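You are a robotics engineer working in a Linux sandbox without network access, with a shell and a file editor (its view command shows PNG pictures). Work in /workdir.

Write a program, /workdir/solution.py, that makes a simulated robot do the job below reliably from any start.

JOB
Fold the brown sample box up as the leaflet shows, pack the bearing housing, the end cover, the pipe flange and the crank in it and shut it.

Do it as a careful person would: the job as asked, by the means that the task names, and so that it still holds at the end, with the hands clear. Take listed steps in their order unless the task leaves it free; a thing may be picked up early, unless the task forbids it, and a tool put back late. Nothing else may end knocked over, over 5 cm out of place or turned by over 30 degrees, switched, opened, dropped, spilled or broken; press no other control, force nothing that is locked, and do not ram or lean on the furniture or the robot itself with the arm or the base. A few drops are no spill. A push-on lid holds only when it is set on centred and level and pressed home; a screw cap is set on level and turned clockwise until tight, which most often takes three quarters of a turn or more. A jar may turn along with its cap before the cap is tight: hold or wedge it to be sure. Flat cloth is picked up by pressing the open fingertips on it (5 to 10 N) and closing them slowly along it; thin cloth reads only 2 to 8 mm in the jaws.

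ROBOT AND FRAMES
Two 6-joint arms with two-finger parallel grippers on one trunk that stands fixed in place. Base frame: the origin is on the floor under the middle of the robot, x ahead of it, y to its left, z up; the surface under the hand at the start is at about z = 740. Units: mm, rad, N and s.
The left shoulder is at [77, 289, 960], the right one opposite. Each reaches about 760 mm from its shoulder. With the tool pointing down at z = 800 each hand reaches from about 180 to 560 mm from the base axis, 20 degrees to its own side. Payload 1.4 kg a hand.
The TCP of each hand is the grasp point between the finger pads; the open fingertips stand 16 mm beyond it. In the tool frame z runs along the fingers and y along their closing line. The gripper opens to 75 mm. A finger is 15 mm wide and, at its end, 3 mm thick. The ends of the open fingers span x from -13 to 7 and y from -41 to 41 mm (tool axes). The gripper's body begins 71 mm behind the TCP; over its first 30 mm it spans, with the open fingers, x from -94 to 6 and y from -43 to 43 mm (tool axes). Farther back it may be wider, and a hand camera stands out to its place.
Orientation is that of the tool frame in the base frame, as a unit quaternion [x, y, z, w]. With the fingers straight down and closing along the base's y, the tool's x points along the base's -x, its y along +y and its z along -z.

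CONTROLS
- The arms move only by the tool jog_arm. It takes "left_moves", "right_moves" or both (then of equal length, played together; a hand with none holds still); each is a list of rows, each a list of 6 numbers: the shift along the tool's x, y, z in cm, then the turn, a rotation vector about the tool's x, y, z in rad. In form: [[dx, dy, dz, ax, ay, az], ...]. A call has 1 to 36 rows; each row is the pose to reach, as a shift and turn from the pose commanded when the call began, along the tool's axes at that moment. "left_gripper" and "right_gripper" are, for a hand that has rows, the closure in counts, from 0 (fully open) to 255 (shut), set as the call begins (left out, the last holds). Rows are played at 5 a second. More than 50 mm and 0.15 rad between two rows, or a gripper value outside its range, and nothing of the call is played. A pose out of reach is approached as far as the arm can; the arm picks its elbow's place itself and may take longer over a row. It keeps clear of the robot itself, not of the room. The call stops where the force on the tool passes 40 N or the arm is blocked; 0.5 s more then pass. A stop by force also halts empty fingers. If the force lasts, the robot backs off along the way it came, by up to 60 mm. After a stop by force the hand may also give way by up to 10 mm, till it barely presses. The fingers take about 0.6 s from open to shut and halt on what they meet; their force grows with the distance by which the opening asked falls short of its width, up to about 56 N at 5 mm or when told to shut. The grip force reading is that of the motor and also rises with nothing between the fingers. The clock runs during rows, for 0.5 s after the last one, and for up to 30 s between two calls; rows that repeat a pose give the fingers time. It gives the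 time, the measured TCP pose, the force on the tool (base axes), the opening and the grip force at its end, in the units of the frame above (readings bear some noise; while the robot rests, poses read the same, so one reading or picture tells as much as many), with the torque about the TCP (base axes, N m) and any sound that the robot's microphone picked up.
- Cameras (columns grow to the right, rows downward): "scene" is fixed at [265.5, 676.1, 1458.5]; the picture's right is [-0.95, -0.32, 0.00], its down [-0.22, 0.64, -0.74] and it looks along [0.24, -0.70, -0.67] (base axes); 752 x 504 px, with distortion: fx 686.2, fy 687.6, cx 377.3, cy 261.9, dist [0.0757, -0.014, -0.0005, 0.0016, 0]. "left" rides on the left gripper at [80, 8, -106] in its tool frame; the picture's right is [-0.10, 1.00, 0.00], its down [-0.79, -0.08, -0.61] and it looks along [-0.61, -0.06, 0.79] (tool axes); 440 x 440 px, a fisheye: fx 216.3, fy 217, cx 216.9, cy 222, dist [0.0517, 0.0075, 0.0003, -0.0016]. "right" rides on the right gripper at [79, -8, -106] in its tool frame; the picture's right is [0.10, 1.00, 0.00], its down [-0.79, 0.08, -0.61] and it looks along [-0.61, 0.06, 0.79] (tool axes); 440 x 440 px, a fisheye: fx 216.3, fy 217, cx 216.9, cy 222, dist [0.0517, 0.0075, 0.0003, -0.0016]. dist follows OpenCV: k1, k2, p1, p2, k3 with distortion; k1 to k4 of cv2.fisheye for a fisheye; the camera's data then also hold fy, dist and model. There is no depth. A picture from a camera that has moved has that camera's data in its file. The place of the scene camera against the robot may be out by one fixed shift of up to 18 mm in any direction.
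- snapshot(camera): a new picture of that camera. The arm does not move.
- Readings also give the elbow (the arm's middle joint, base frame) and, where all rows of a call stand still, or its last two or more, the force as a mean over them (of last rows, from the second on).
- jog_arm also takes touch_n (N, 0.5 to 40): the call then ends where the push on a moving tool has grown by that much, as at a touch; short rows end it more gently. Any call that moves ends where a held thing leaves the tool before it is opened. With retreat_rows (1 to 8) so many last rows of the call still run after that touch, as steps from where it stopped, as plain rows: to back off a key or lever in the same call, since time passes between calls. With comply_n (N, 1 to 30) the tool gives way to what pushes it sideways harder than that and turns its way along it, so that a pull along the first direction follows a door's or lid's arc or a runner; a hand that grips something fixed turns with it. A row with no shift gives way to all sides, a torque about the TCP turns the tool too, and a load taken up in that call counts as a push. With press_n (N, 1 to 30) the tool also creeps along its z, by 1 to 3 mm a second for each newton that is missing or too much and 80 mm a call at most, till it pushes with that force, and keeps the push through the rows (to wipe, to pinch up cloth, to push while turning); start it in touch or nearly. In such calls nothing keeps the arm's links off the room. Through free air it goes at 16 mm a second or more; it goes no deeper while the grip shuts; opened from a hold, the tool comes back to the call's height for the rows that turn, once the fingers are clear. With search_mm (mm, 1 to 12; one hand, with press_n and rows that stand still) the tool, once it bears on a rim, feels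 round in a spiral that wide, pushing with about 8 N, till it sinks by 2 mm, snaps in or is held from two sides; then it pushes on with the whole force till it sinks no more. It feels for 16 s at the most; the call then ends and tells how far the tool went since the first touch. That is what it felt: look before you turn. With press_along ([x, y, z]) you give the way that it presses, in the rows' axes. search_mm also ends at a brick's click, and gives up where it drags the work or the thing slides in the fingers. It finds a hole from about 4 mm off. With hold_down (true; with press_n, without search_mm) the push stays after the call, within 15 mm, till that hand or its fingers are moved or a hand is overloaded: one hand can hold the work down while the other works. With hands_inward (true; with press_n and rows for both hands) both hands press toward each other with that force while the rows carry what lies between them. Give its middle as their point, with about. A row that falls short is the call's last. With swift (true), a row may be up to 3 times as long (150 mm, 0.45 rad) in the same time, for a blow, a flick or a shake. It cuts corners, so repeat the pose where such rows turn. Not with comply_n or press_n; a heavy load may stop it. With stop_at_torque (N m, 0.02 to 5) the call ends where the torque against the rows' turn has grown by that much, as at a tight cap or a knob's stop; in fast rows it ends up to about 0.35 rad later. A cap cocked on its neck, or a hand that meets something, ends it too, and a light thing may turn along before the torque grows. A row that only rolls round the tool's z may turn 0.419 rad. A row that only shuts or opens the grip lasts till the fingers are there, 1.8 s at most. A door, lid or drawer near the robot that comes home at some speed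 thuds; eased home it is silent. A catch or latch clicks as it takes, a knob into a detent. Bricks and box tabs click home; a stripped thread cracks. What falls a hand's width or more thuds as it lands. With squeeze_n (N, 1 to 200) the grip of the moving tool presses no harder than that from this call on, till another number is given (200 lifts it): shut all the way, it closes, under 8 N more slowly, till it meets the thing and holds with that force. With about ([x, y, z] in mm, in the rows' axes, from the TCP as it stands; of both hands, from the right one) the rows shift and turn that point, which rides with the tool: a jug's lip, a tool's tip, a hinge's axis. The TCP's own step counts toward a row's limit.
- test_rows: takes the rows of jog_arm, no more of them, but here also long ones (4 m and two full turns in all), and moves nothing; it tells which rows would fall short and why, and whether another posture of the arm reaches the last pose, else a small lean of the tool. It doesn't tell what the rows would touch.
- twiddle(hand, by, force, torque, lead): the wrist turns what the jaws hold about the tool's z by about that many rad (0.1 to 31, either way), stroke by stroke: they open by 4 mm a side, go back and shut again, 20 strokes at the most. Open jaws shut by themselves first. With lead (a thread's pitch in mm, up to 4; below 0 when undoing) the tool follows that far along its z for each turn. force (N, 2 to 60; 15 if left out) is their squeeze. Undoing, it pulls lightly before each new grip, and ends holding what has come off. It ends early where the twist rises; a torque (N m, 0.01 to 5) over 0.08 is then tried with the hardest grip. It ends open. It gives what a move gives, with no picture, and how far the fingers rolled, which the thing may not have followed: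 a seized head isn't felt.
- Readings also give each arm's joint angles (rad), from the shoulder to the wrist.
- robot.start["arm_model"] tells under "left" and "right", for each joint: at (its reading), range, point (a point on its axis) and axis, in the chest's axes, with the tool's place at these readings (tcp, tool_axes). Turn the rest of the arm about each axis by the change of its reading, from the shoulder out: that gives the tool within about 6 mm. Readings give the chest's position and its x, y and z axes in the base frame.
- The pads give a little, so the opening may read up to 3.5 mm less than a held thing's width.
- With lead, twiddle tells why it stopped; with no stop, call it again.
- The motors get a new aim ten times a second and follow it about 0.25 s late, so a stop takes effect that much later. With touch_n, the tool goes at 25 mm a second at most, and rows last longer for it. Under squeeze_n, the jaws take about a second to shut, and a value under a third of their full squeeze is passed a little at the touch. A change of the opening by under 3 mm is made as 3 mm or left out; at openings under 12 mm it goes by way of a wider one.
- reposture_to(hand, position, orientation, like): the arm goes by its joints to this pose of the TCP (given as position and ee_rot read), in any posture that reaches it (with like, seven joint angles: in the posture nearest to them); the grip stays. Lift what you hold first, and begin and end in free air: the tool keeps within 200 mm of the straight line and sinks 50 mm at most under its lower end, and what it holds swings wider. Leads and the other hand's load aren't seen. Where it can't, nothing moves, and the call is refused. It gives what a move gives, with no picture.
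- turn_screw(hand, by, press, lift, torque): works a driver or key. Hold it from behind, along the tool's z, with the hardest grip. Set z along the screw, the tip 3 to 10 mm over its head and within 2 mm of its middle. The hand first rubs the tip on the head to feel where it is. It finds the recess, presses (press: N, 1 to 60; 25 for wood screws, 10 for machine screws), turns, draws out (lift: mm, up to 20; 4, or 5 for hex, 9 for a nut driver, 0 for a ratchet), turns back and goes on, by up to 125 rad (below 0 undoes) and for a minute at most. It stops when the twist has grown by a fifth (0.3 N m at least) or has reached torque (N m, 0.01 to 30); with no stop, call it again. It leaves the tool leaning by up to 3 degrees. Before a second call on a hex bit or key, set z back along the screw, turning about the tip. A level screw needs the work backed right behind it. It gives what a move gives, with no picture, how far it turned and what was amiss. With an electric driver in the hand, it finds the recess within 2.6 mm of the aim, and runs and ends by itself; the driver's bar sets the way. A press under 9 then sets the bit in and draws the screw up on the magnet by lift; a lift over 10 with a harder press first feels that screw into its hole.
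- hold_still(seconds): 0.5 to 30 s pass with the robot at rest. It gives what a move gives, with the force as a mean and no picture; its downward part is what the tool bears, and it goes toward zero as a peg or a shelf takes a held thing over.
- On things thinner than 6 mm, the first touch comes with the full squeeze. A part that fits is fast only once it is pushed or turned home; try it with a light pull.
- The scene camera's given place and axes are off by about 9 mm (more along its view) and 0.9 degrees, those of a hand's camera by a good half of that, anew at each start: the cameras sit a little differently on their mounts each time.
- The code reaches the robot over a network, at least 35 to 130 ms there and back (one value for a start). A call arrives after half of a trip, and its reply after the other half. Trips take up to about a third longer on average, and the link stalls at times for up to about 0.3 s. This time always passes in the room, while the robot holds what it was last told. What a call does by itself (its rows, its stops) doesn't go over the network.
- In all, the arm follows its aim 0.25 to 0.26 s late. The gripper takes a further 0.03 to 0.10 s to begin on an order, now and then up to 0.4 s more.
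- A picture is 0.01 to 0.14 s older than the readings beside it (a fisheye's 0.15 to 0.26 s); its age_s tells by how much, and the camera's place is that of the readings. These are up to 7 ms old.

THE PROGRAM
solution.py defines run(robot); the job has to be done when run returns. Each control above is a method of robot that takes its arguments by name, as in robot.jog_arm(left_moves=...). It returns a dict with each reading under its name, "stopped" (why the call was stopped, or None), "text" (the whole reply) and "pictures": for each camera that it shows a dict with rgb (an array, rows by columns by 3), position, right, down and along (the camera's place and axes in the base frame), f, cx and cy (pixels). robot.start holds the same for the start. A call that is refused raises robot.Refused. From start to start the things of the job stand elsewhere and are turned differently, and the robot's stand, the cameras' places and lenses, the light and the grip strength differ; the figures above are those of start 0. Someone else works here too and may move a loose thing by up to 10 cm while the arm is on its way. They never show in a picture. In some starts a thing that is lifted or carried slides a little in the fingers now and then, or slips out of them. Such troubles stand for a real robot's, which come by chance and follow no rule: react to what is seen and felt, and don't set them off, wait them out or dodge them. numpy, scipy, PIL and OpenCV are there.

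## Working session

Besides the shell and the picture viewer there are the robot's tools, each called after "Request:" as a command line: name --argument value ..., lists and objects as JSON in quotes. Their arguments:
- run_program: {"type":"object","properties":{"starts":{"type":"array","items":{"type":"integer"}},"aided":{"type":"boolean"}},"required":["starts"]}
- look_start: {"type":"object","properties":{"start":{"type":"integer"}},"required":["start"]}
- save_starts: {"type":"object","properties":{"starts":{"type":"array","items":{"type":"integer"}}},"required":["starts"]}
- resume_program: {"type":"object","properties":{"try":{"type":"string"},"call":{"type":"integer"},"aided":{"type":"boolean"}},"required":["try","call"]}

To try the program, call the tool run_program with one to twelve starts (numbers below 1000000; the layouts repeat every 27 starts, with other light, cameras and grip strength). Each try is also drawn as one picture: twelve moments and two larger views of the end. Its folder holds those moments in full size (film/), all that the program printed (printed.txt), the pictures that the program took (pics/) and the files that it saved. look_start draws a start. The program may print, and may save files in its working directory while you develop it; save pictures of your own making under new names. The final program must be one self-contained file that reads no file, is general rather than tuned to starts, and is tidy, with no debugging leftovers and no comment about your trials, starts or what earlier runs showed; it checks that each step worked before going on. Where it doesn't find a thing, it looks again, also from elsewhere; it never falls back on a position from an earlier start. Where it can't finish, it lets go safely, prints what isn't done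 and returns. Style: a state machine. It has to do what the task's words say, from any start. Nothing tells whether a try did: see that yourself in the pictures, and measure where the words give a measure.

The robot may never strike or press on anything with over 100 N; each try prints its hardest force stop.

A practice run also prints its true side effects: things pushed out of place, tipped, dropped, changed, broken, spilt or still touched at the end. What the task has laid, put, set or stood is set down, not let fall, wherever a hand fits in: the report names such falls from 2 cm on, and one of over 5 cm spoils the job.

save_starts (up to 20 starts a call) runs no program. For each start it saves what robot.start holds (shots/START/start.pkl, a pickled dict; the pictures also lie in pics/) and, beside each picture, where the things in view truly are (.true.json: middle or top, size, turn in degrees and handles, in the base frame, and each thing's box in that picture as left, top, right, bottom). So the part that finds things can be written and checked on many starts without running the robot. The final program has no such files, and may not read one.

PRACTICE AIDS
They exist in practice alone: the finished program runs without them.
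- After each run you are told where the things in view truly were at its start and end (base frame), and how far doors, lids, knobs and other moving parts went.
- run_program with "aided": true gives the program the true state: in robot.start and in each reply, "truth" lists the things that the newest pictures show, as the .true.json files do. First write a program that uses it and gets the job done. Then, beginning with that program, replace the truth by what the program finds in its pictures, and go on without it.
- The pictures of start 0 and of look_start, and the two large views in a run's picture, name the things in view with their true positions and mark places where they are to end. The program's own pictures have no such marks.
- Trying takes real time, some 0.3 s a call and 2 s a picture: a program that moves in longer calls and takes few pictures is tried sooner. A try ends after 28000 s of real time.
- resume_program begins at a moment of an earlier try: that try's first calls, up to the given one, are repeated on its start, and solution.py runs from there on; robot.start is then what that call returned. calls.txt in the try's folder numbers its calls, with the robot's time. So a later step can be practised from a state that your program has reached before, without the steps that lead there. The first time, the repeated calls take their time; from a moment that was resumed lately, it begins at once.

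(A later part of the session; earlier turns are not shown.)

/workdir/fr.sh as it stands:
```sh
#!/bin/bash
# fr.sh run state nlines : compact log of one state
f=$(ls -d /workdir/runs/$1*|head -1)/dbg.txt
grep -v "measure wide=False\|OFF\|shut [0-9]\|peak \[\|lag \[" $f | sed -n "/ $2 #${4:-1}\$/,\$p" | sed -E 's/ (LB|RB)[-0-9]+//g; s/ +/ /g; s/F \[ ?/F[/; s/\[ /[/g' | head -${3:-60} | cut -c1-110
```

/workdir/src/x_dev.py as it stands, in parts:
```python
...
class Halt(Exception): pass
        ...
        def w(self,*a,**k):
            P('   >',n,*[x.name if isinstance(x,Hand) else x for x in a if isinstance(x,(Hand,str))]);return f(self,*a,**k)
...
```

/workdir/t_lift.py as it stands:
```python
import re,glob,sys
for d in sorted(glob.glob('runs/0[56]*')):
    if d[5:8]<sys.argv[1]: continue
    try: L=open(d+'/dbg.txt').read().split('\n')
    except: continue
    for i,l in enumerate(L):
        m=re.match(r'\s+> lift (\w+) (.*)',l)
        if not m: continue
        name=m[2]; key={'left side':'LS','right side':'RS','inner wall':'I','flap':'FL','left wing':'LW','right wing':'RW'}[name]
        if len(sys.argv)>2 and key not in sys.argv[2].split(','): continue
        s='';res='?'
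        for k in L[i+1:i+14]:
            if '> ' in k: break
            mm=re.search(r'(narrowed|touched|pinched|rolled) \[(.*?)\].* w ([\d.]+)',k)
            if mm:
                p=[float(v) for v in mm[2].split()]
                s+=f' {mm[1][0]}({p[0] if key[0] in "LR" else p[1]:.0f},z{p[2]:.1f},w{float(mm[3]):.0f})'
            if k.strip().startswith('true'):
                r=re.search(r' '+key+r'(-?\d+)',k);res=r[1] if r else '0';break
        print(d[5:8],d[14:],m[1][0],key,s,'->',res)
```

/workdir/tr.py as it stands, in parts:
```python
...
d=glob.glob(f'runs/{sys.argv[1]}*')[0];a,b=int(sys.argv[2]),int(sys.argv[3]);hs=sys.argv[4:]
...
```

Request:
run_program --starts '[28,29,31,33,37,38,40,42,43,51]' --aided true

```text
start 28: the program ran to its end; ended at 1534 s after 957 calls; force stops 0; side effects: none; picture: runs/069_start28/film.png
truly, at the start (base frame, mm): brown sample box middle [361.0, -174.0, 741.0], turned -20.0 degrees; bearing housing middle [337.0, 145.0, 751.0], turned -132.0 degrees; brown sample box inside top [361.0, -172.0, 743.0], turned -20.0 degrees; end cover middle [231.0, 170.0, 751.0], turned 13.0 degrees; pipe flange middle [298.0, -516.0, 752.0], turned 79.0 degrees; crank middle [315.0, -405.0, 751.0], turned -72.0 degrees; brown sample box left back ear middle [284.0, -45.0, 741.0], turned to 0.0 degrees (shut 90.0, open 0.0); brown sample box left lid wing middle [324.0, 41.0, 741.0], turned to 0.0 degrees (shut 90.0, open 0.0); brown sample box left side middle [251.0, -135.0, 741.0], turned to 0.0 degrees (shut 90.0, open 0.0); brown sample box back wall middle [393.0, -83.0, 741.0], turned to -0.0 degrees (shut 90.0, open 0.0); brown sample box lid middle [423.0, 3.0, 741.0], turned to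 0.0 degrees (shut 90.0, open 0.0); brown sample box inner wall middle [313.0, -307.0, 741.0], turned to 0.0 degrees (shut 90.0, open 0.0); brown sample box wall top middle [321.0, -286.0, 741.0], turned to 0.0 degrees (shut 90.0, open 0.0); brown sample box front wall middle [328.0, -264.0, 741.0], turned to -0.0 degrees (shut 90.0, open 0.0); brown sample box left front ear middle [219.0, -227.0, 741.0], turned to 0.0 degrees (shut 90.0, open 0.0); brown sample box lid flap middle [452.0, 84.0, 741.0], turned to 0.0 degrees (shut 90.0, open 0.0)
truly, at the end (base frame, mm): brown sample box middle [530.0, 35.0, 742.0], turned 95.0 degrees; bearing housing middle [391.0, 387.0, 751.0], turned -58.0 degrees; brown sample box inside top [528.0, 35.0, 743.0], turned 95.0 degrees; end cover middle [490.0, 389.0, 751.0], turned 43.0 degrees; pipe flange middle [298.0, -516.0, 752.0], turned 79.0 degrees; crank middle [315.0, -405.0, 751.0], turned -72.0 degrees; brown sample box right lid wing middle [332.0, 116.0, 754.0], turned to 56.5 degrees (shut 90.0, open 0.0); brown sample box left lid wing middle [351.0, -89.0, 742.0], turned to 0.9 degrees (shut 90.0, open 0.0); brown sample box right back ear middle [447.0, 101.0, 760.0], turned to 80.6 degrees (shut 90.0, open 0.0); brown sample box right side middle [521.0, 131.0, 761.0], turned to 91.0 degrees (shut 90.0, open 0.0); brown sample box lid flap middle [273.0, 10.0, 757.0], turned to 92.3 degrees (shut 90.0, open 0.0); brown sample box lid middle [344.0, 17.0, 741.0], turned to 0.0 degrees (shut 90.0, open 0.0); brown sample box left back ear middle [462.0, -46.0, 760.0], turned to 84.7 degrees (shut 90.0, open 0.0); brown sample box back wall middle [434.0, 26.0, 742.0], turned to -0.0 degrees (shut 90.0, open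 0.0); brown sample box left side middle [539.0, -61.0, 761.0], turned to 90.9 degrees (shut 90.0, open 0.0); brown sample box wall top middle [603.0, 42.0, 781.0], turned to 78.7 degrees (shut 90.0, open 0.0)
truly, parts that move: brown sample box left back ear turns from 90 (shut) to 0 (open) degrees: 0 at the start, -77.7 to 148.2 on the way, 84.7 at the end; brown sample box left lid wing turns from 90 (shut) to 0 (open) degrees: 0 at the start, 0 to 7.5 on the way, 0.9 at the end; brown sample box left side turns from 90 (shut) to 0 (open) degrees: 0 at the start, 0 to 160.3 on the way, 90.9 at the end; brown sample box back wall turns from 90 (shut) to 0 (open) degrees: -0 at the start, -0.3 to 0.4 on the way, -0 at the end; brown sample box lid turns from 90 (shut) to 0 (open) degrees: 0 at the start, -0.3 to 1 on the way, 0 at the end; brown sample box inner wall turns from 90 (shut) to 0 (open) degrees: 0 at the start, 0 to 110.2 on the way, 100.1 at the end; brown sample box wall top turns from 90 (shut) to 0 (open) degrees: 0 at the start, -1.3 to 98.5 on the way, 78.7 at the end; brown sample box front wall turns from 90 (shut) to 0 (open) degrees: -0 at the start, -0.6 to 91.5 on the way, 89.4 at the end
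Not done: creasing the wings, raising the back wall, packing the parts, shutting the lid

start 29: the program ran to its end; ended at 1146 s after 682 calls; force stops 0; side effects: none; picture: runs/069_start29/film.png
truly, at the start (base frame, mm): brown sample box middle [379.0, -55.0, 741.0], turned -94.0 degrees; bearing housing middle [506.0, 171.0, 751.0], turned 130.0 degrees; brown sample box inside top [381.0, -55.0, 743.0], turned -94.0 degrees; end cover middle [377.0, 226.0, 751.0], turned -162.0 degrees; pipe flange middle [398.0, -441.0, 752.0], turned 98.0 degrees; crank middle [301.0, -272.0, 751.0], turned -31.0 degrees; brown sample box right side middle [371.0, -171.0, 741.0], turned to 0.0 degrees (shut 90.0, open 0.0); brown sample box left front ear middle [290.0, 68.0, 741.0], turned to 0.0 degrees (shut 90.0, open 0.0); brown sample box left side middle [387.0, 61.0, 741.0], turned to 0.0 degrees (shut 90.0, open 0.0); brown sample box right front ear middle [274.0, -164.0, 741.0], turned to 0.0 degrees (shut 90.0, open 0.0); brown sample box right back ear middle [466.0, -177.0, 741.0], turned to 0.0 degrees (shut 90.0, open 0.0); brown sample box front wall middle [283.0, -48.0, 741.0], turned to -0.0 degrees (shut 90.0, open 0.0); brown sample box wall top middle [260.0, -47.0, 741.0], turned to 0.0 degrees (shut 90.0, open 0.0); brown sample box left back ear middle [482.0, 54.0, 741.0], turned to 0.0 degrees (shut 90.0, open 0.0); brown sample box inner wall middle [238.0, -45.0, 741.0], turned to 0.0 degrees (shut 90.0, open 0.0); brown sample box back wall middle [475.0, -62.0, 741.0], turned to -0.0 degrees (shut 90.0, open 0.0)
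truly, at the end (base frame, mm): brown sample box inside top [419.0, -3.0, 743.0], turned 91.0 degrees; brown sample box left side middle [422.0, -99.0, 761.0], turned to 89.1 degrees (shut 90.0, open 0.0); brown sample box left lid wing middle [420.0, -95.0, 764.0], turned to 87.0 degrees (shut 90.0, open 0.0); brown sample box right side middle [419.0, 94.0, 761.0], turned to 89.2 degrees (shut 90.0, open 0.0); brown sample box right lid wing middle [417.0, 90.0, 764.0], turned to 87.0 degrees (shut 90.0, open 0.0); brown sample box back wall middle [344.0, -4.0, 761.0], turned to 90.6 degrees (shut 90.0, open 0.0); brown sample box lid middle [416.0, -3.0, 779.0], turned to 90.9 degrees (shut 90.0, open 0.0); brown sample box wall top middle [494.0, -2.0, 781.0], turned to 80.3 degrees (shut 90.0, open 0.0); brown sample box inner wall middle [491.0, -2.0, 763.0], turned to 98.5 degrees (shut 90.0, open 0.0); brown sample box front wall middle [498.0, -2.0, 761.0], turned to 89.3 degrees (shut 90.0, open 0.0)
truly, parts that move: brown sample box right side turns from 90 (shut) to 0 (open) degrees: 0 at the start, 0 to 160.6 on the way, 89.2 at the end; brown sample box left front ear turns from 90 (shut) to 0 (open) degrees: 0 at the start, -77.6 to 153.9 on the way, 89.5 at the end; brown sample box left side turns from 90 (shut) to 0 (open) degrees: 0 at the start, 0 to 160.3 on the way, 89.1 at the end; brown sample box right front ear turns from 90 (shut) to 0 (open) degrees: 0 at the start, -78.8 to 155.3 on the way, 89.5 at the end; brown sample box right back ear turns from 90 (shut) to 0 (open) degrees: 0 at the start, -78.8 to 161.4 on the way, 93 at the end; brown sample box front wall turns from 90 (shut) to 0 (open) degrees: -0 at the start, -0.7 to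 91 on the way, 89.3 at the end; brown sample box wall top turns from 90 (shut) to 0 (open) degrees: 0 at the start, -0.9 to 98.6 on the way, 80.3 at the end; brown sample box left back ear turns from 90 (shut) to 0 (open) degrees: 0 at the start, -77.5 to 142.8 on the way, 90 at the end
pack: the pipe flange isn't in the fingers

start 31: the program ran to its end; ended at 1313 s after 743 calls; force stops 0; side effects: none; picture: runs/069_start31/film.png
truly, at the start (base frame, mm): brown sample box middle [488.0, -46.0, 741.0], turned -24.0 degrees; bearing housing middle [601.0, 327.0, 751.0], turned 164.0 degrees; brown sample box inside top [489.0, -44.0, 743.0], turned -24.0 degrees; end cover middle [389.0, 234.0, 751.0], turned -32.0 degrees; pipe flange middle [494.0, -272.0, 752.0], turned 156.0 degrees; crank middle [348.0, -251.0, 751.0], turned 153.0 degrees; brown sample box left front ear middle [342.0, -86.0, 741.0], turned to 0.0 degrees (shut 90.0, open 0.0); brown sample box inner wall middle [430.0, -174.0, 741.0], turned to 0.0 degrees (shut 90.0, open 0.0); brown sample box wall top middle [439.0, -154.0, 741.0], turned to 0.0 degrees (shut 90.0, open 0.0); brown sample box front wall middle [448.0, -133.0, 741.0], turned to -0.0 degrees (shut 90.0, open 0.0); brown sample box left side middle [383.0, 3.0, 741.0], turned to 0.0 degrees (shut 90.0, open 0.0); brown sample box left back ear middle [423.0, 89.0, 741.0], turned to 0.0 degrees (shut 90.0, open 0.0); brown sample box left lid wing middle [470.0, 171.0, 741.0], turned to 0.0 degrees (shut 90.0, open 0.0); brown sample box right front ear middle [553.0, -182.0, 741.0], turned to 0.0 degrees (shut 90.0, open 0.0); brown sample box back wall middle [528.0, 42.0, 741.0],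 turned to -0.0 degrees (shut 90.0, open 0.0); brown sample box right side middle [594.0, -94.0, 741.0], turned to 0.0 degrees (shut 90.0, open 0.0)
truly, at the end (base frame, mm): brown sample box middle [539.0, -30.0, 741.0], turned 76.0 degrees; bearing housing middle [493.0, 382.0, 751.0], turned 178.0 degrees; brown sample box inside top [537.0, -29.0, 743.0], turned 76.0 degrees; end cover middle [397.0, 384.0, 751.0], turned -2.0 degrees; pipe flange middle [488.0, -392.0, 752.0], turned -129.0 degrees; crank middle [388.0, -391.0, 751.0], turned -178.0 degrees; brown sample box right lid wing middle [401.0, 109.0, 802.0], turned to 53.1 degrees (shut 90.0, open 0.0); brown sample box left lid wing middle [353.0, -87.0, 803.0], turned to 54.2 degrees (shut 90.0, open 0.0); brown sample box lid flap middle [328.0, 23.0, 845.0], turned to 102.4 degrees (shut 90.0, open 0.0); brown sample box left back ear middle [447.0, -83.0, 761.0], turned to 82.8 degrees (shut 90.0, open 0.0); brown sample box lid middle [372.0, 12.0, 792.0], turned to 28.2 degrees (shut 90.0, open 0.0); brown sample box left side middle [515.0, -123.0, 761.0], turned to 90.6 degrees (shut 90.0, open 0.0); brown sample box right back ear middle [484.0, 60.0, 760.0], turned to 86.5 degrees (shut 90.0, open 0.0); brown sample box back wall middle [445.0, -6.0, 745.0], turned to 9.4 degrees (shut 90.0, open 0.0); brown sample box right side middle [562.0, 64.0, 761.0], turned to 91.6 degrees (shut 90.0, open 0.0); brown sample box wall top middle [610.0, -47.0, 781.0], turned to 81.7 degrees (shut 90.0, open 0.0)
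truly, parts that move: brown sample box left front ear turns from 90 (shut) to 0 (open) degrees: 0 at the start, -77.4 to 160.2 on the way, 89.5 at the end; brown sample box inner wall turns from 90 (shut) to 0 (open) degrees: 0 at the start, 0 to 110.9 on the way, 97.2 at the end; brown sample box wall top turns from 90 (shut) to 0 (open) degrees: 0 at the start, -0.8 to 98.9 on the way, 81.7 at the end; brown sample box front wall turns from 90 (shut) to 0 (open) degrees: -0 at the start, -0.5 to 91.6 on the way, 89.3 at the end; brown sample box left side turns from 90 (shut) to 0 (open) degrees: 0 at the start, 0 to 160.2 on the way, 90.6 at the end; brown sample box left back ear turns from 90 (shut) to 0 (open) degrees: 0 at the start, -77.4 to 148.2 on the way, 82.8 at the end; brown sample box left lid wing turns from 90 (shut) to 0 (open) degrees: 0 at the start, 0 to 96.1 on the way, 54.2 at the end; brown sample box right front ear turns from 90 (shut) to 0 (open) degrees: 0 at the start, -77.8 to 158.4 on the way, 89.5 at the end
back: the left hand can't reach [514.  84. 894.]
back: the left hand can't reach [507.  86. 895.]
back: the left hand can't reach [506.  82. 894.]
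back: the left hand can't reach [507.  82. 894.]
back: the left hand can't reach [508.  83. 894.]
back: the left hand can't reach [507.  80. 892.]
Not done: raising the back wall, packing the parts, shutting the lid

start 33: the program ran to its end; ended at 1440 s after 847 calls; force stops 0; side effects: none; picture: runs/069_start33/film.png
truly, at the start (base frame, mm): brown sample box middle [494.0, -42.0, 741.0], turned 58.0 degrees; bearing housing middle [423.0, 214.0, 751.0], turned -45.0 degrees; brown sample box inside top [493.0, -41.0, 743.0], turned 58.0 degrees; end cover middle [437.0, 361.0, 751.0], turned 125.0 degrees; pipe flange middle [375.0, -327.0, 752.0], turned 67.0 degrees; crank middle [406.0, -221.0, 751.0], turned -59.0 degrees; brown sample box right lid wing middle [390.0, 150.0, 741.0], turned to 0.0 degrees (shut 90.0, open 0.0); brown sample box lid flap middle [262.0, 104.0, 741.0], turned to 0.0 degrees (shut 90.0, open 0.0); brown sample box lid middle [336.0, 58.0, 741.0], turned to -0.0 degrees (shut 90.0, open 0.0); brown sample box right back ear middle [475.0, 107.0, 741.0], turned to 0.0 degrees (shut 90.0, open 0.0); brown sample box back wall middle [413.0, 10.0, 741.0], turned to -0.0 degrees (shut 90.0, open 0.0); brown sample box left lid wing middle [277.0, -31.0, 741.0], turned to 0.0 degrees (shut 90.0, open 0.0); brown sample box left back ear middle [352.0, -89.0, 741.0], turned to 0.0 degrees (shut 90.0, open 0.0); brown sample box right side middle [556.0, 57.0, 741.0], turned to 0.0 degrees (shut 90.0, open 0.0); brown sample box left side middle [433.0, -140.0, 741.0], turned to 0.0 degrees (shut 90.0, open 0.0); brown sample box left front ear middle [515.0, -192.0, 741.0], turned to 0.0 degrees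 (shut 90.0, open 0.0)
truly, at the end (base frame, mm): brown sample box inside top [411.0, 11.0, 743.0], turned 93.0 degrees; brown sample box right side middle [407.0, 108.0, 761.0], turned to 89.4 degrees (shut 90.0, open 0.0); brown sample box right lid wing middle [404.0, 104.0, 762.0], turned to 87.1 degrees (shut 90.0, open 0.0); brown sample box left side middle [418.0, -85.0, 761.0], turned to 89.4 degrees (shut 90.0, open 0.0); brown sample box left lid wing middle [415.0, -81.0, 762.0], turned to 87.1 degrees (shut 90.0, open 0.0); brown sample box back wall middle [336.0, 7.0, 761.0], turned to 90.6 degrees (shut 90.0, open 0.0); brown sample box lid middle [408.0, 11.0, 777.0], turned to 92.3 degrees (shut 90.0, open 0.0); brown sample box wall top middle [486.0, 15.0, 781.0], turned to 79.5 degrees (shut 90.0, open 0.0); brown sample box inner wall middle [482.0, 15.0, 763.0], turned to 99.3 degrees (shut 90.0, open 0.0); brown sample box front wall middle [489.0, 16.0, 761.0], turned to 89.3 degrees (shut 90.0, open 0.0)
truly, parts that move: brown sample box right lid wing turns from 90 (shut) to 0 (open) degrees: 0 at the start, 0 to 103.7 on the way, 87.1 at the end; brown sample box lid flap turns from 90 (shut) to 0 (open) degrees: 0 at the start, 0 to 172 on the way, 102.4 at the end; brown sample box lid turns from 90 (shut) to 0 (open) degrees: -0 at the start, -0.4 to 92.3 on the way, 92.3 at the end; brown sample box right back ear turns from 90 (shut) to 0 (open) degrees: 0 at the start, -78.9 to 140 on the way, 90 at the end; brown sample box back wall turns from 90 (shut) to 0 (open) degrees: -0 at the start, -0.2 to 90.6 on the way, 90.6 at the end; brown sample box left lid wing turns from 90 (shut) to 0 (open) degrees: 0 at the start,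 0 to 98.8 on the way, 87.1 at the end; brown sample box left back ear turns from 90 (shut) to 0 (open) degrees: 0 at the start, -77.5 to 149.4 on the way, 90 at the end; brown sample box right side turns from 90 (shut) to 0 (open) degrees: 0 at the start, 0 to 160.7 on the way, 89.4 at the end

start 37: the program ran to its end; ended at 1391 s after 827 calls; force stops 0; side effects: none; picture: runs/069_start37/film.png
truly, at the start (base frame, mm): brown sample box middle [296.0, 13.0, 741.0], turned -103.0 degrees; bearing housing middle [321.0, 202.0, 751.0], turned 97.0 degrees; brown sample box inside top [297.0, 12.0, 743.0], turned -103.0 degrees; end cover middle [512.0, 142.0, 751.0], turned -148.0 degrees; pipe flange middle [265.0, -215.0, 752.0], turned 106.0 degrees; crank middle [358.0, -235.0, 751.0], turned -43.0 degrees; brown sample box left side middle [321.0, 126.0, 741.0], turned to 0.0 degrees (shut 90.0, open 0.0); brown sample box right back ear middle [363.0, -121.0, 741.0], turned to 0.0 degrees (shut 90.0, open 0.0); brown sample box right side middle [270.0, -101.0, 741.0], turned to 0.0 degrees (shut 90.0, open 0.0); brown sample box left front ear middle [226.0, 147.0, 741.0], turned to 0.0 degrees (shut 90.0, open 0.0); brown sample box left back ear middle [414.0, 105.0, 741.0], turned to 0.0 degrees (shut 90.0, open 0.0); brown sample box right lid wing middle [457.0, -133.0, 741.0], turned to 0.0 degrees (shut 90.0, open 0.0); brown sample box back wall middle [389.0, -8.0, 741.0], turned to -0.0 degrees (shut 90.0, open 0.0); brown sample box right front ear middle [175.0, -79.0, 741.0], turned to 0.0 degrees (shut 90.0, open 0.0); brown sample box front wall middle [202.0, 34.0, 741.0], turned to -0.0 degrees (shut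 90.0, open 0.0); brown sample box wall top middle [179.0, 39.0, 741.0], turned to -0.0 degrees (shut 90.0, open 0.0)
truly, at the end (base frame, mm): brown sample box inside top [431.0, -7.0, 743.0], turned 88.0 degrees; brown sample box left side middle [430.0, -103.0, 761.0], turned to 90.8 degrees (shut 90.0, open 0.0); brown sample box right side middle [435.0, 89.0, 761.0], turned to 89.9 degrees (shut 90.0, open 0.0); brown sample box right lid wing middle [432.0, 85.0, 762.0], turned to 87.1 degrees (shut 90.0, open 0.0); brown sample box back wall middle [356.0, -5.0, 761.0], turned to 90.5 degrees (shut 90.0, open 0.0); brown sample box lid middle [428.0, -7.0, 777.0], turned to 92.4 degrees (shut 90.0, open 0.0); brown sample box wall top middle [506.0, -9.0, 781.0], turned to 81.1 degrees (shut 90.0, open 0.0); brown sample box inner wall middle [502.0, -9.0, 762.0], turned to 97.7 degrees (shut 90.0, open 0.0); brown sample box front wall middle [509.0, -10.0, 761.0], turned to 89.3 degrees (shut 90.0, open 0.0)
truly, parts that move: brown sample box left side turns from 90 (shut) to 0 (open) degrees: 0 at the start, 0 to 160.3 on the way, 90.8 at the end; brown sample box right back ear turns from 90 (shut) to 0 (open) degrees: 0 at the start, -76.9 to 154.9 on the way, 89.8 at the end; brown sample box right side turns from 90 (shut) to 0 (open) degrees: 0 at the start, 0 to 160 on the way, 89.9 at the end; brown sample box left front ear turns from 90 (shut) to 0 (open) degrees: 0 at the start, -77.8 to 147.1 on the way, 89.5 at the end; brown sample box left back ear turns from 90 (shut) to 0 (open) degrees: 0 at the start, -77.8 to 154.1 on the way, 89.8 at the end; brown sample box right lid wing turns from 90 (shut) to 0 (open) degrees: 0 at the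 start, 0 to 97.9 on the way, 87.1 at the end; brown sample box back wall turns from 90 (shut) to 0 (open) degrees: -0 at the start, -0.4 to 90.6 on the way, 90.5 at the end; brown sample box right front ear turns from 90 (shut) to 0 (open) degrees: 0 at the start, -76.9 to 147.8 on the way, 89.5 at the end
survey: the views of the blank disagree
shut: the left hand can't reach [448.  23. 843.]

start 38: the program ran to its end; ended at 1430 s after 990 calls; force stops 0; side effects: sb left dust is still touched; sb left side is still touched; picture: runs/069_start38/film.png
truly, at the start (base frame, mm): brown sample box middle [524.0, -36.0, 741.0], turned 128.0 degrees; bearing housing middle [364.0, 204.0, 751.0], turned -173.0 degrees; brown sample box inside top [523.0, -37.0, 743.0], turned 128.0 degrees; end cover middle [513.0, 250.0, 751.0], turned 153.0 degrees; pipe flange middle [360.0, -320.0, 752.0], turned 70.0 degrees; crank middle [618.0, -213.0, 751.0], turned 160.0 degrees; brown sample box right back ear middle [378.0, -5.0, 741.0], turned to 0.0 degrees (shut 90.0, open 0.0); brown sample box right side middle [452.0, 55.0, 741.0], turned to 0.0 degrees (shut 90.0, open 0.0); brown sample box right lid wing middle [309.0, -71.0, 741.0], turned to 0.0 degrees (shut 90.0, open 0.0); brown sample box right front ear middle [529.0, 115.0, 741.0], turned to 0.0 degrees (shut 90.0, open 0.0); brown sample box back wall middle [449.0, -96.0, 741.0], turned to -0.0 degrees (shut 90.0, open 0.0); brown sample box lid flap middle [310.0, -207.0, 741.0], turned to 0.0 degrees (shut 90.0, open 0.0); brown sample box lid middle [378.0, -153.0, 741.0], turned to 0.0 degrees (shut 90.0, open 0.0); brown sample box left lid wing middle [442.0,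 -238.0, 741.0], turned to 0.0 degrees (shut 90.0, open 0.0); brown sample box front wall middle [600.0, 23.0, 741.0], turned to -0.0 degrees (shut 90.0, open 0.0); brown sample box wall top middle [618.0, 38.0, 741.0], turned to 0.0 degrees (shut 90.0, open 0.0)
truly, at the end (base frame, mm): brown sample box middle [36.0, 206.0, 136.0], turned 46.0 degrees; bearing housing middle [380.0, 389.0, 751.0], turned -98.0 degrees; brown sample box inside top [37.0, 204.0, 135.0], turned 46.0 degrees; end cover middle [478.0, 391.0, 751.0], turned -133.0 degrees; pipe flange middle [380.0, -388.0, 752.0], turned 174.0 degrees; crank middle [478.0, -387.0, 751.0], turned -176.0 degrees
truly, parts that move: brown sample box right back ear turns from 90 (shut) to 0 (open) degrees: 0 at the start, -78.4 to 144.3 on the way, 82.9 at the end; brown sample box right side turns from 90 (shut) to 0 (open) degrees: 0 at the start, 0 to 160.5 on the way, 91.8 at the end; brown sample box right lid wing turns from 90 (shut) to 0 (open) degrees: 0 at the start, 0 to 98.3 on the way, 55.3 at the end; brown sample box right front ear turns from 90 (shut) to 0 (open) degrees: 0 at the start, -78.4 to 164.4 on the way, 89.5 at the end; brown sample box back wall turns from 90 (shut) to 0 (open) degrees: -0 at the start, -1.6 to 0.7 on the way, -0.6 at the end; brown sample box lid flap turns from 90 (shut) to 0 (open) degrees: 0 at the start, 0 to 172 on the way, 102 at the end; brown sample box lid turns from 90 (shut) to 0 (open) degrees: 0 at the start, -3 to 1.2 on the way, -0.7 at the end; brown sample box left lid wing turns from 90 (shut) to 0 (open) degrees: 0 at the start, 0 to 1.5 on the way, 1.5 at the end
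wings: row 3 (row 3: the arm would meet the robot's body; short by 10.0 mm and 0.017 rad)
wings: the box isn't to be made out
wings: the box isn't to be made out
wings: the box isn't to be made out
wings: the box isn't to be made out
wings: the box isn't to be made out
wings: the box isn't to be made out
wings: the box isn't to be made out
wings: the box isn't to be made out
wings: the box isn't to be made out
wings: the box isn't to be made out
wings: the box isn't to be made out
wings: the box isn't to be made out
wings: the box isn't to be made out
wings: the box isn't to be made out
wings: the box isn't to be made out
wings: the box isn't to be made out
wings: the box isn't to be made out
wings: the box isn't to be made out
wings: the box isn't to be made out
wings: the box isn't to be made out
wings: the box isn't to be made out
wings: the box isn't to be made out
wings: the box isn't to be made out
wings: the box isn't to be made out
wings: the box isn't to be made out
wings: the box isn't to be made out
wings: the box isn't to be made out
wings: the box isn't to be made out
Not done: creasing the wings, raising the back wall, packing the parts, shutting the lid

start 40: the program ran to its end; ended at 1390 s after 1024 calls; force stops 0; side effects: sb on the floor; picture: runs/069_start40/film.png
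truly, at the start (base frame, mm): brown sample box middle [493.0, 14.0, 741.0], turned 89.0 degrees; bearing housing middle [345.0, 174.0, 751.0], turned 175.0 degrees; brown sample box inside top [491.0, 14.0, 743.0], turned 89.0 degrees; end cover middle [538.0, 283.0, 751.0], turned -173.0 degrees; pipe flange middle [482.0, -321.0, 752.0], turned -158.0 degrees; crank middle [614.0, -226.0, 751.0], turned 138.0 degrees; brown sample box right lid wing middle [305.0, 124.0, 741.0], turned to 0.0 degrees (shut 90.0, open 0.0); brown sample box right back ear middle [399.0, 131.0, 741.0], turned to 0.0 degrees (shut 90.0, open 0.0); brown sample box lid middle [305.0, 17.0, 741.0], turned to -0.0 degrees (shut 90.0, open 0.0); brown sample box back wall middle [396.0, 16.0, 741.0], turned to -0.0 degrees (shut 90.0, open 0.0); brown sample box lid flap middle [219.0, 19.0, 741.0], turned to -0.0 degrees (shut 90.0, open 0.0); brown sample box right side middle [495.0, 130.0, 741.0], turned to 0.0 degrees (shut 90.0, open 0.0); brown sample box left lid wing middle [301.0, -89.0, 741.0], turned to 0.0 degrees (shut 90.0, open 0.0); brown sample box left back ear middle [395.0, -100.0, 741.0], turned to 0.0 degrees (shut 90.0, open 0.0); brown sample box right front ear middle [592.0, 128.0, 741.0], turned to 0.0 degrees (shut 90.0, open 0.0); brown sample box left side middle [490.0, -102.0, 741.0], turned to 0.0 degrees (shut 90.0, open 0.0)
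truly, at the end (base frame, mm): brown sample box middle [306.0, 322.0, 2.0], turned -119.0 degrees; bearing housing middle [394.0, 385.0, 751.0], turned -97.0 degrees; brown sample box inside top [307.0, 321.0, 3.0], turned -119.0 degrees; end cover middle [486.0, 380.0, 751.0], turned 142.0 degrees; pipe flange middle [376.0, -390.0, 752.0], turned -40.0 degrees; crank middle [473.0, -391.0, 751.0], turned 138.0 degrees
truly, parts that move: brown sample box right lid wing turns from 90 (shut) to 0 (open) degrees: 0 at the start, 0 to 111.9 on the way, 62.9 at the end; brown sample box right back ear turns from 90 (shut) to 0 (open) degrees: 0 at the start, -77.4 to 145.8 on the way, 83.4 at the end; brown sample box lid turns from 90 (shut) to 0 (open) degrees: -0 at the start, -2.7 to 1 on the way, -1.8 at the end; brown sample box back wall turns from 90 (shut) to 0 (open) degrees: -0 at the start, -1.9 to 0.4 on the way, -1.9 at the end; brown sample box lid flap turns from 90 (shut) to 0 (open) degrees: -0 at the start, -0 to 172 on the way, 101.8 at the end; brown sample box right side turns from 90 (shut) to 0 (open) degrees: 0 at the start, 0 to 160.2 on the way, 90 at the end; brown sample box left lid wing turns from 90 (shut) to 0 (open) degrees: 0 at the start, 0 to 1.4 on the way, 1.4 at the end; brown sample box left back ear turns from 90 (shut) to 0 (open) degrees: 0 at the start, -78.3 to 134.8 on the way, 77 at the end
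wings: the box isn't to be made out
wings: the box isn't to be made out
wings: the box isn't to be made out
wings: the box isn't to be made out
wings: the box isn't to be made out
wings: the box isn't to be made out
wings: the box isn't to be made out
wings: the box isn't to be made out
wings: the box isn't to be made out
wings: the box isn't to be made out
wings: the box isn't to be made out
wings: the box isn't to be made out
wings: the box isn't to be made out
wings: the box isn't to be made out
wings: the box isn't to be made out
wings: the box isn't to be made out
wings: the box isn't to be made out
wings: the box isn't to be made out
wings: the box isn't to be made out
wings: the box isn't to be made out
wings: the box isn't to be made out
wings: the box isn't to be made out
wings: the box isn't to be made out
wings: the box isn't to be made out
wings: the box isn't to be made out
wings: the box isn't to be made out
wings: the box isn't to be made out
wings: the box isn't to be made out
wings: the box isn't to be made out
wings: the box isn't to be made out
wings: the box isn't to be made out
Not done: creasing the wings, raising the back wall, packing the parts, shutting the lid

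start 42: the program ran to its end; ended at 1211 s after 683 calls; force stops 0; side effects: none; picture: runs/069_start42/film.png
truly, at the start (base frame, mm): brown sample box middle [459.0, -69.0, 741.0], turned 64.0 degrees; bearing housing middle [374.0, 330.0, 751.0], turned 133.0 degrees; brown sample box inside top [458.0, -68.0, 743.0], turned 64.0 degrees; end cover middle [423.0, 205.0, 751.0], turned 180.0 degrees; pipe flange middle [293.0, -164.0, 752.0], turned 79.0 degrees; crank middle [281.0, -342.0, 751.0], turned 33.0 degrees; brown sample box right lid wing middle [335.0, 110.0, 741.0], turned to 0.0 degrees (shut 90.0, open 0.0); brown sample box lid middle [291.0, 13.0, 741.0], turned to 0.0 degrees (shut 90.0, open 0.0); brown sample box right back ear middle [424.0, 77.0, 741.0], turned to 0.0 degrees (shut 90.0, open 0.0); brown sample box lid flap middle [213.0, 51.0, 741.0], turned to 0.0 degrees (shut 90.0, open 0.0); brown sample box back wall middle [373.0, -27.0, 741.0], turned to -0.0 degrees (shut 90.0, open 0.0); brown sample box left lid wing middle [242.0, -81.0, 741.0], turned to 0.0 degrees (shut 90.0, open 0.0); brown sample box left back ear middle [323.0, -131.0, 741.0], turned to 0.0 degrees (shut 90.0, open 0.0); brown sample box right side middle [510.0, 35.0, 741.0], turned to 0.0 degrees (shut 90.0, open 0.0); brown sample box left side middle [408.0, -173.0, 741.0], turned to 0.0 degrees (shut 90.0, open 0.0); brown sample box left front ear middle [496.0, -216.0, 741.0], turned to 0.0 degrees (shut 90.0, open 0.0)
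truly, at the end (base frame, mm): brown sample box inside top [412.0, 5.0, 743.0], turned 90.0 degrees; brown sample box right side middle [413.0, 102.0, 761.0], turned to 89.3 degrees (shut 90.0, open 0.0); brown sample box left side middle [414.0, -92.0, 761.0], turned to 89.3 degrees (shut 90.0, open 0.0); brown sample box right lid wing middle [410.0, 98.0, 762.0], turned to 87.1 degrees (shut 90.0, open 0.0); brown sample box left lid wing middle [411.0, -88.0, 762.0], turned to 87.1 degrees (shut 90.0, open 0.0); brown sample box back wall middle [337.0, 5.0, 761.0], turned to 90.6 degrees (shut 90.0, open 0.0); brown sample box lid middle [409.0, 5.0, 777.0], turned to 92.1 degrees (shut 90.0, open 0.0); brown sample box wall top middle [487.0, 6.0, 781.0], turned to 80.1 degrees (shut 90.0, open 0.0); brown sample box inner wall middle [483.0, 6.0, 763.0], turned to 98.7 degrees (shut 90.0, open 0.0); brown sample box front wall middle [490.0, 6.0, 761.0], turned to 89.3 degrees (shut 90.0, open 0.0)
truly, parts that move: brown sample box right lid wing turns from 90 (shut) to 0 (open) degrees: 0 at the start, 0 to 96.8 on the way, 87.1 at the end; brown sample box lid turns from 90 (shut) to 0 (open) degrees: 0 at the start, -0.2 to 92.1 on the way, 92.1 at the end; brown sample box right back ear turns from 90 (shut) to 0 (open) degrees: 0 at the start, -78.9 to 146.7 on the way, 90 at the end; brown sample box lid flap turns from 90 (shut) to 0 (open) degrees: 0 at the start, 0 to 172 on the way, 102.3 at the end; brown sample box back wall turns from 90 (shut) to 0 (open) degrees: -0 at the start, -0.5 to 90.6 on the way, 90.6 at the end; brown sample box left lid wing turns from 90 (shut) to 0 (open) degrees: 0 at the start, 0 to 99.3 on the way, 87.1 at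 the end; brown sample box left back ear turns from 90 (shut) to 0 (open) degrees: 0 at the start, -78.9 to 148.4 on the way, 90 at the end; brown sample box right side turns from 90 (shut) to 0 (open) degrees: 0 at the start, 0 to 160.8 on the way, 89.3 at the end
shut: the left hand can't reach [446.  24. 843.]

start 43: the program ran to its end; ended at 1194 s after 701 calls; force stops 0; side effects: none; picture: runs/069_start43/film.png
truly, at the start (base frame, mm): brown sample box middle [458.0, -85.0, 741.0], turned -67.0 degrees; bearing housing middle [591.0, 312.0, 751.0], turned -77.0 degrees; brown sample box inside top [460.0, -84.0, 743.0], turned -67.0 degrees; end cover middle [510.0, 140.0, 751.0], turned -38.0 degrees; pipe flange middle [391.0, -357.0, 752.0], turned 22.0 degrees; crank middle [682.0, -233.0, 751.0], turned 72.0 degrees; brown sample box inner wall middle [327.0, -139.0, 741.0], turned to 0.0 degrees (shut 90.0, open 0.0); brown sample box wall top middle [348.0, -131.0, 741.0], turned to -0.0 degrees (shut 90.0, open 0.0); brown sample box right front ear middle [413.0, -229.0, 741.0], turned to 0.0 degrees (shut 90.0, open 0.0); brown sample box front wall middle [369.0, -122.0, 741.0], turned to -0.0 degrees (shut 90.0, open 0.0); brown sample box right side middle [503.0, -192.0, 741.0], turned to 0.0 degrees (shut 90.0, open 0.0); brown sample box left front ear middle [324.0, -15.0, 741.0], turned to 0.0 degrees (shut 90.0, open 0.0); brown sample box left side middle [414.0, 22.0, 741.0], turned to 0.0 degrees (shut 90.0, open 0.0); brown sample box right back ear middle [591.0, -155.0, 741.0], turned to 0.0 degrees (shut 90.0, open 0.0); brown sample box back wall middle [547.0, -48.0, 741.0], turned to -0.0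 degrees (shut 90.0, open 0.0); brown sample box left back ear middle [502.0, 59.0, 741.0], turned to 0.0 degrees (shut 90.0, open 0.0)
truly, at the end (base frame, mm): brown sample box inside top [414.0, -1.0, 743.0], turned 89.0 degrees; brown sample box right side middle [418.0, 96.0, 761.0], turned to 89.1 degrees (shut 90.0, open 0.0); brown sample box right lid wing middle [415.0, 92.0, 764.0], turned to 87.0 degrees (shut 90.0, open 0.0); brown sample box left side middle [414.0, -98.0, 761.0], turned to 89.1 degrees (shut 90.0, open 0.0); brown sample box left lid wing middle [412.0, -94.0, 764.0], turned to 87.0 degrees (shut 90.0, open 0.0); brown sample box back wall middle [340.0, 0.0, 761.0], turned to 90.6 degrees (shut 90.0, open 0.0); brown sample box lid middle [412.0, -1.0, 779.0], turned to 90.9 degrees (shut 90.0, open 0.0); brown sample box wall top middle [490.0, -2.0, 781.0], turned to 79.4 degrees (shut 90.0, open 0.0); brown sample box inner wall middle [486.0, -2.0, 763.0], turned to 99.3 degrees (shut 90.0, open 0.0); brown sample box front wall middle [493.0, -2.0, 761.0], turned to 89.3 degrees (shut 90.0, open 0.0)
truly, parts that move: brown sample box inner wall turns from 90 (shut) to 0 (open) degrees: 0 at the start, 0 to 108.6 on the way, 99.3 at the end; brown sample box wall top turns from 90 (shut) to 0 (open) degrees: -0 at the start, -1.1 to 98.8 on the way, 79.4 at the end; brown sample box right front ear turns from 90 (shut) to 0 (open) degrees: 0 at the start, -77 to 152.9 on the way, 89.5 at the end; brown sample box front wall turns from 90 (shut) to 0 (open) degrees: -0 at the start, -0.7 to 91.1 on the way, 89.3 at the end; brown sample box right side turns from 90 (shut) to 0 (open) degrees: 0 at the start, 0 to 160.1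 on the way, 89.1 at the end; brown sample box left front ear turns from 90 (shut) to 0 (open) degrees: 0 at the start, -78.9 to 150.9 on the way, 89.5 at the end; brown sample box left side turns from 90 (shut) to 0 (open) degrees: 0 at the start, 0 to 160.8 on the way, 89.1 at the end; brown sample box right back ear turns from 90 (shut) to 0 (open) degrees: 0 at the start, -76.9 to 157.4 on the way, 90 at the end
clear: the crank isn't in the fingers

start 51: the program ran to its end; ended at 1514 s after 891 calls; force stops 0; side effects: none; picture: runs/069_start51/film.png
truly, at the start (base frame, mm): brown sample box middle [413.0, 43.0, 741.0], turned -75.0 degrees; bearing housing middle [394.0, 227.0, 751.0], turned 140.0 degrees; brown sample box inside top [414.0, 43.0, 743.0], turned -75.0 degrees; end cover middle [267.0, 293.0, 751.0], turned -158.0 degrees; pipe flange middle [278.0, -162.0, 752.0], turned -170.0 degrees; crank middle [594.0, -78.0, 751.0], turned 15.0 degrees; brown sample box right front ear middle [350.0, -95.0, 741.0], turned to 0.0 degrees (shut 90.0, open 0.0); brown sample box wall top middle [298.0, 11.0, 741.0], turned to 0.0 degrees (shut 90.0, open 0.0); brown sample box front wall middle [320.0, 17.0, 741.0], turned to -0.0 degrees (shut 90.0, open 0.0); brown sample box inner wall middle [276.0, 5.0, 741.0], turned to 0.0 degrees (shut 90.0, open 0.0); brown sample box left side middle [382.0, 155.0, 741.0], turned to 0.0 degrees (shut 90.0, open 0.0); brown sample box left front ear middle [288.0, 129.0, 741.0], turned to 0.0 degrees (shut 90.0, open 0.0); brown sample box right side middle [444.0, -69.0, 741.0], turned to 0.0 degrees (shut 90.0, open 0.0); brown sample box left back ear middle [474.0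, 180.0, 741.0], turned to 0.0 degrees (shut 90.0, open 0.0); brown sample box right back ear middle [536.0, -43.0, 741.0], turned to 0.0 degrees (shut 90.0, open 0.0); brown sample box back wall middle [506.0, 68.0, 741.0], turned to -0.0 degrees (shut 90.0, open 0.0)
truly, at the end (base frame, mm): brown sample box middle [540.0, 0.0, 741.0], turned 83.0 degrees; bearing housing middle [382.0, 393.0, 751.0], turned -139.0 degrees; brown sample box inside top [538.0, 0.0, 743.0], turned 83.0 degrees; end cover middle [483.0, 394.0, 751.0], turned -83.0 degrees; pipe flange middle [387.0, -379.0, 752.0], turned -94.0 degrees; crank middle [481.0, -382.0, 751.0], turned 1.0 degrees; brown sample box right lid wing middle [396.0, 120.0, 812.0], turned to 53.4 degrees (shut 90.0, open 0.0); brown sample box left lid wing middle [370.0, -79.0, 812.0], turned to 57.2 degrees (shut 90.0, open 0.0); brown sample box lid flap middle [338.0, 26.0, 862.0], turned to 94.9 degrees (shut 90.0, open 0.0); brown sample box lid middle [376.0, 21.0, 802.0], turned to 30.8 degrees (shut 90.0, open 0.0); brown sample box left back ear middle [456.0, -64.0, 761.0], turned to 85.8 degrees (shut 90.0, open 0.0); brown sample box right back ear middle [474.0, 84.0, 761.0], turned to 83.0 degrees (shut 90.0, open 0.0); brown sample box left side middle [527.0, -95.0, 761.0], turned to 90.5 degrees (shut 90.0, open 0.0); brown sample box right side middle [552.0, 96.0, 761.0], turned to 88.4 degrees (shut 90.0, open 0.0); brown sample box back wall middle [445.0, 12.0, 746.0], turned to 14.2 degrees (shut 90.0, open 0.0); brown sample box wall top middle [613.0, -9.0, 781.0], turned to 82.1 degrees (shut 90.0, open 0.0)
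truly, parts that move: brown sample box right front ear turns from 90 (shut) to 0 (open) degrees: 0 at the start, -78.9 to 145.7 on the way, 89.5 at the end; brown sample box wall top turns from 90 (shut) to 0 (open) degrees: 0 at the start, -0.7 to 98.3 on the way, 82.1 at the end; brown sample box front wall turns from 90 (shut) to 0 (open) degrees: -0 at the start, -0.6 to 91.2 on the way, 89.3 at the end; brown sample box inner wall turns from 90 (shut) to 0 (open) degrees: 0 at the start, 0 to 109.1 on the way, 96.8 at the end; brown sample box left side turns from 90 (shut) to 0 (open) degrees: 0 at the start, 0 to 160.1 on the way, 90.5 at the end; brown sample box left front ear turns from 90 (shut) to 0 (open) degrees: 0 at the start, -77.2 to 152.4 on the way, 89.5 at the end; brown sample box right side turns from 90 (shut) to 0 (open) degrees: 0 at the start, 0 to 160.8 on the way, 88.4 at the end; brown sample box left back ear turns from 90 (shut) to 0 (open) degrees: 0 at the start, -77.2 to 158.1 on the way, 85.8 at the end
back: the left hand can't reach [504.  85. 892.]
back: the left hand can't reach [506.  88. 894.]
back: the left hand can't reach [504.  89. 894.]
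Not done: raising the back wall, packing the parts, shutting the lid
```

```bash
cd /workdir; ./fr.sh 069_start38 wings 75 | grep -v "TROUBLE wings the box"; 
```

```text
448 t=798 wings #1
 carry right 8
454 t=813 wings #2
 seen (506,-84,49.7) LS92 RS92 LF90 RF90 F89 T80 I99 FL104
 true (506,-85,50.0) LS92 RS92 LF90 RF90 F89 T81 I98 FL102
 carry right 13
464 t=831 wings #3
 seen (539,-16,83.8) LS93 RS93 LF90 RF90 F89 T80 I99 FL104
 true (540,-16,84.0) LS92 RS92 LF90 RF90 F89 T81 I98 FL102
 > lift left right wing
 471 l touched [108.8 223.2 -1. ] F[0.8 0.1 -13. ] w 31.6
 473 l pinched [110.8 222.7 -1.6] F[1.5 -0. -20.5] w 31.6
 476 l rolled [98.9 222.1 4.1] F[1.2 -0.6 -14.6] w 9.5
478 t=852 wings #4
 seen (539,-13,83.6) LS93 RS93 LF90 RF90 F89 T80 I99 FL104
 true (539,-15,83.7) LS92 RS92 LF90 RF90 F89 T81 I98 RW4 FL102
 > lift left right wing
 485 l touched [107.4 222.6 -0.9] F[0.9 0.1 -12.9] w 31.3
 487 l pinched [108.8 222.3 -1.3] F[1.6 -0. -20.5] w 31.3
 490 l rolled [103. 222.5 9.5] F[1. -0.2 -15.5] w 27.5
492 t=871 wings #5
 seen (539,-12,83.6) LS93 RS93 LF90 RF90 F89 T80 I99 RW15 FL104
 true (539,-14,83.7) LS92 RS92 LF90 RF90 F89 T81 I98 RW17 FL102
 > lift left right wing
 499 l touched [106.8 223. -1.1] F[1. -0.1 -13. ] w 30.2
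 501 l pinched [107.7 222.6 -1.5] F[1.6 -0.1 -20.6] w 30.0
 504 l rolled [102.1 222.5 9.4] F[1. -0.4 -15.8] w 26.2
506 t=892 wings #6
 seen (538,-12,83.5) LS93 RS93 LF90 RF90 F89 T80 I99 RW25 FL104
 true (539,-14,83.6) LS92 RS92 LF90 RF90 F89 T81 I98 RW28 FL102
 > sweep left right wing
 518 l follow 27/27 extra 0.3 [86.5 197.4 21.8] F[-6.5 0.1 -0.6] w 24.6
521 t=917 wings #7
 seen (539,-13,83.6) LS93 RS93 LF90 RF90 F89 T80 I99 RW54 FL104
 true (539,-13,84.0) LS92 RS92 LF90 RF90 F89 T81 I98 RW55 FL102
 > lift right left wing
 528 r touched [-126.6 255.4 -16.3] F[-0.6 -0.5 -2. ] w 21.1
 SOUND heard thud, thud
 531 r touched [-126.3 253.2 -19. ] F[0.1 0. -0.8] w 26.5
 534 r touched [-120.9 252.9 -18.5] F[0.1 0.1 -1.1] w 26.2
 TROUBLE wings row 3 (row 3: the arm would meet the robot's body; short by 10.0 mm and 0.017 rad)
541 t=943 wings #8
 measure wide=True share 0.00 0.9s
 measure wide=True share 0.00 0.9s
 measure wide=True share 0.00 0.8s
 measure wide=True share 0.00 1.0s
 measure wide=True share 0.00 0.8s
 measure wide=True share 0.00 0.8s
573 t=976 wings #9
 measure wide=True share 0.00 1.0s
 measure wide=True share 0.00 0.8s
 measure wide=True share 0.00 0.9s
589 t=994 wings #10
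 measure wide=True share 0.00 0.9s
 measure wide=True share 0.00 0.9s
 measure wide=True share 0.00 0.9s
605 t=1011 wings #11
 measure wide=True share 0.00 1.0s
 measure wide=True share 0.00 0.9s
 measure wide=True share 0.00 0.9s
 measure wide=True share 0.00 1.0s
 measure wide=True share 0.00 0.9s
 measure wide=True share 0.00 0.9s
637 t=1046 wings #12
 measure wide=True share 0.00 0.9s
 measure wide=True share 0.00 0.9s
 measure wide=True share 0.00 0.9s
653 t=1062 wings #13
```

```bash
cd /workdir; python3 t_lift.py 069 | python3 -c "
import sys,re,collections
D=collections.OrderedDict()
for l in sys.stdin:
    t=l.split();m=re.search(r'p\((-?\d+),z[-\d.]+,w(\d+)\) r\((-?\d+),z[-\d.]+,w(\d+)\) -> (\S+)',l)
    if m: D.setdefault((t[1],),[]).append(f'{t[3]}:{len(re.findall(\"t[(]\",l))}x{m[2]}>{m[4]}={m[5]}')
for k,v in D.items(): print(*k,*v[:22])
"
```

```text
28 LS:1x38>36=17 RS:1x39>35=15 RS:1x39>34=26 I:1x38>33=12 I:1x36>33=21 FL:1x36>9=13 FL:1x33>27=25 RW:2x28>27=16 RW:1x33>27=29 LW:3x19>10=0 LW:3x24>10=0 LW:3x23>9=0 LW:3x24>10=0 LW:3x21>10=0 LW:3x22>10=0 LW:3x21>10=0 LW:3x23>10=0 LW:3x20>9=0 LW:2x21>10=0 LW:2x20>10=0 LW:3x22>9=?
29 LS:1x40>35=15 RS:1x38>35=16 I:1x36>34=12 I:1x36>33=20 FL:2x34>27=16 RW:1x34>8=12 RW:1x33>27=24 LW:1x31>27=17 LW:1x30>26=28
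31 LS:2x41>35=15 LS:1x39>34=27 RS:1x39>35=15 I:2x34>34=12 I:1x37>33=20 FL:1x35>27=16 RW:1x30>28=17 RW:1x30>26=28 LW:1x34>9=6 LW:1x34>27=19
33 LS:1x40>9=6 LS:1x41>35=21 RS:2x40>35=17 I:2x36>34=12 I:1x35>33=21 FL:1x32>9=4 FL:2x34>10=12 FL:1x34>27=25 RW:1x34>9=0 RW:1x34>9=0 RW:1x33>9=0 RW:1x32>9=3 RW:2x31>28=18 RW:2x32>26=30 LW:1x31>9=4 LW:1x32>27=18 LW:1x29>26=29
37 LS:1x40>10=8 LS:1x38>35=21 RS:1x36>34=15 I:1x37>33=12 I:1x36>33=21 FL:1x34>9=2 FL:1x31>28=17 FL:1x31>26=28 RW:1x30>10=2 RW:1x32>28=18 RW:1x28>26=29 LW:1x32>9=4 LW:1x33>9=6 LW:1x32>28=18
38 LS:1x38>35=16 RS:1x40>35=17 I:1x38>34=11 I:1x35>33=20 FL:1x33>9=3 FL:1x32>28=18 RW:1x32>10=4 RW:1x31>28=17 RW:1x30>26=28
40 LS:1x39>35=16 LS:1x36>34=27 RS:2x41>35=14 I:1x35>34=13 I:1x35>33=22 FL:3x32>27=16 RW:3x33>27=16 RW:3x32>26=28 LW:3x9>8=?
42 LS:1x41>9=11 LS:1x39>35=23 RS:1x40>35=16 I:1x35>34=12 I:2x36>33=21 FL:1x33>27=16 RW:1x32>27=16 RW:1x29>27=28 LW:1x30>27=18 LW:1x32>26=29
43 LS:2x40>35=15 RS:1x37>34=17 I:1x37>34=11 I:1x36>33=20 FL:1x35>10=5 FL:1x31>28=18 RW:1x32>9=5 RW:1x29>28=18 LW:1x32>9=8 LW:1x33>27=19
51 LS:2x36>8=0 LS:1x37>10=5 LS:1x36>35=16 RS:1x41>9=7 RS:2x38>35=19 I:1x39>34=11 I:1x37>33=20 FL:1x33>10=4 FL:1x33>27=17 RW:1x33>10=0 RW:1x32>10=0 RW:1x30>9=4 RW:1x31>28=17 RW:1x30>26=29 LW:1x33>9=0 LW:2x30>10=0 LW:1x31>10=0 LW:1x32>9=0 LW:1x32>9=0 LW:1x32>9=0 LW:1x32>9=0 LW:2x31>9=4
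```

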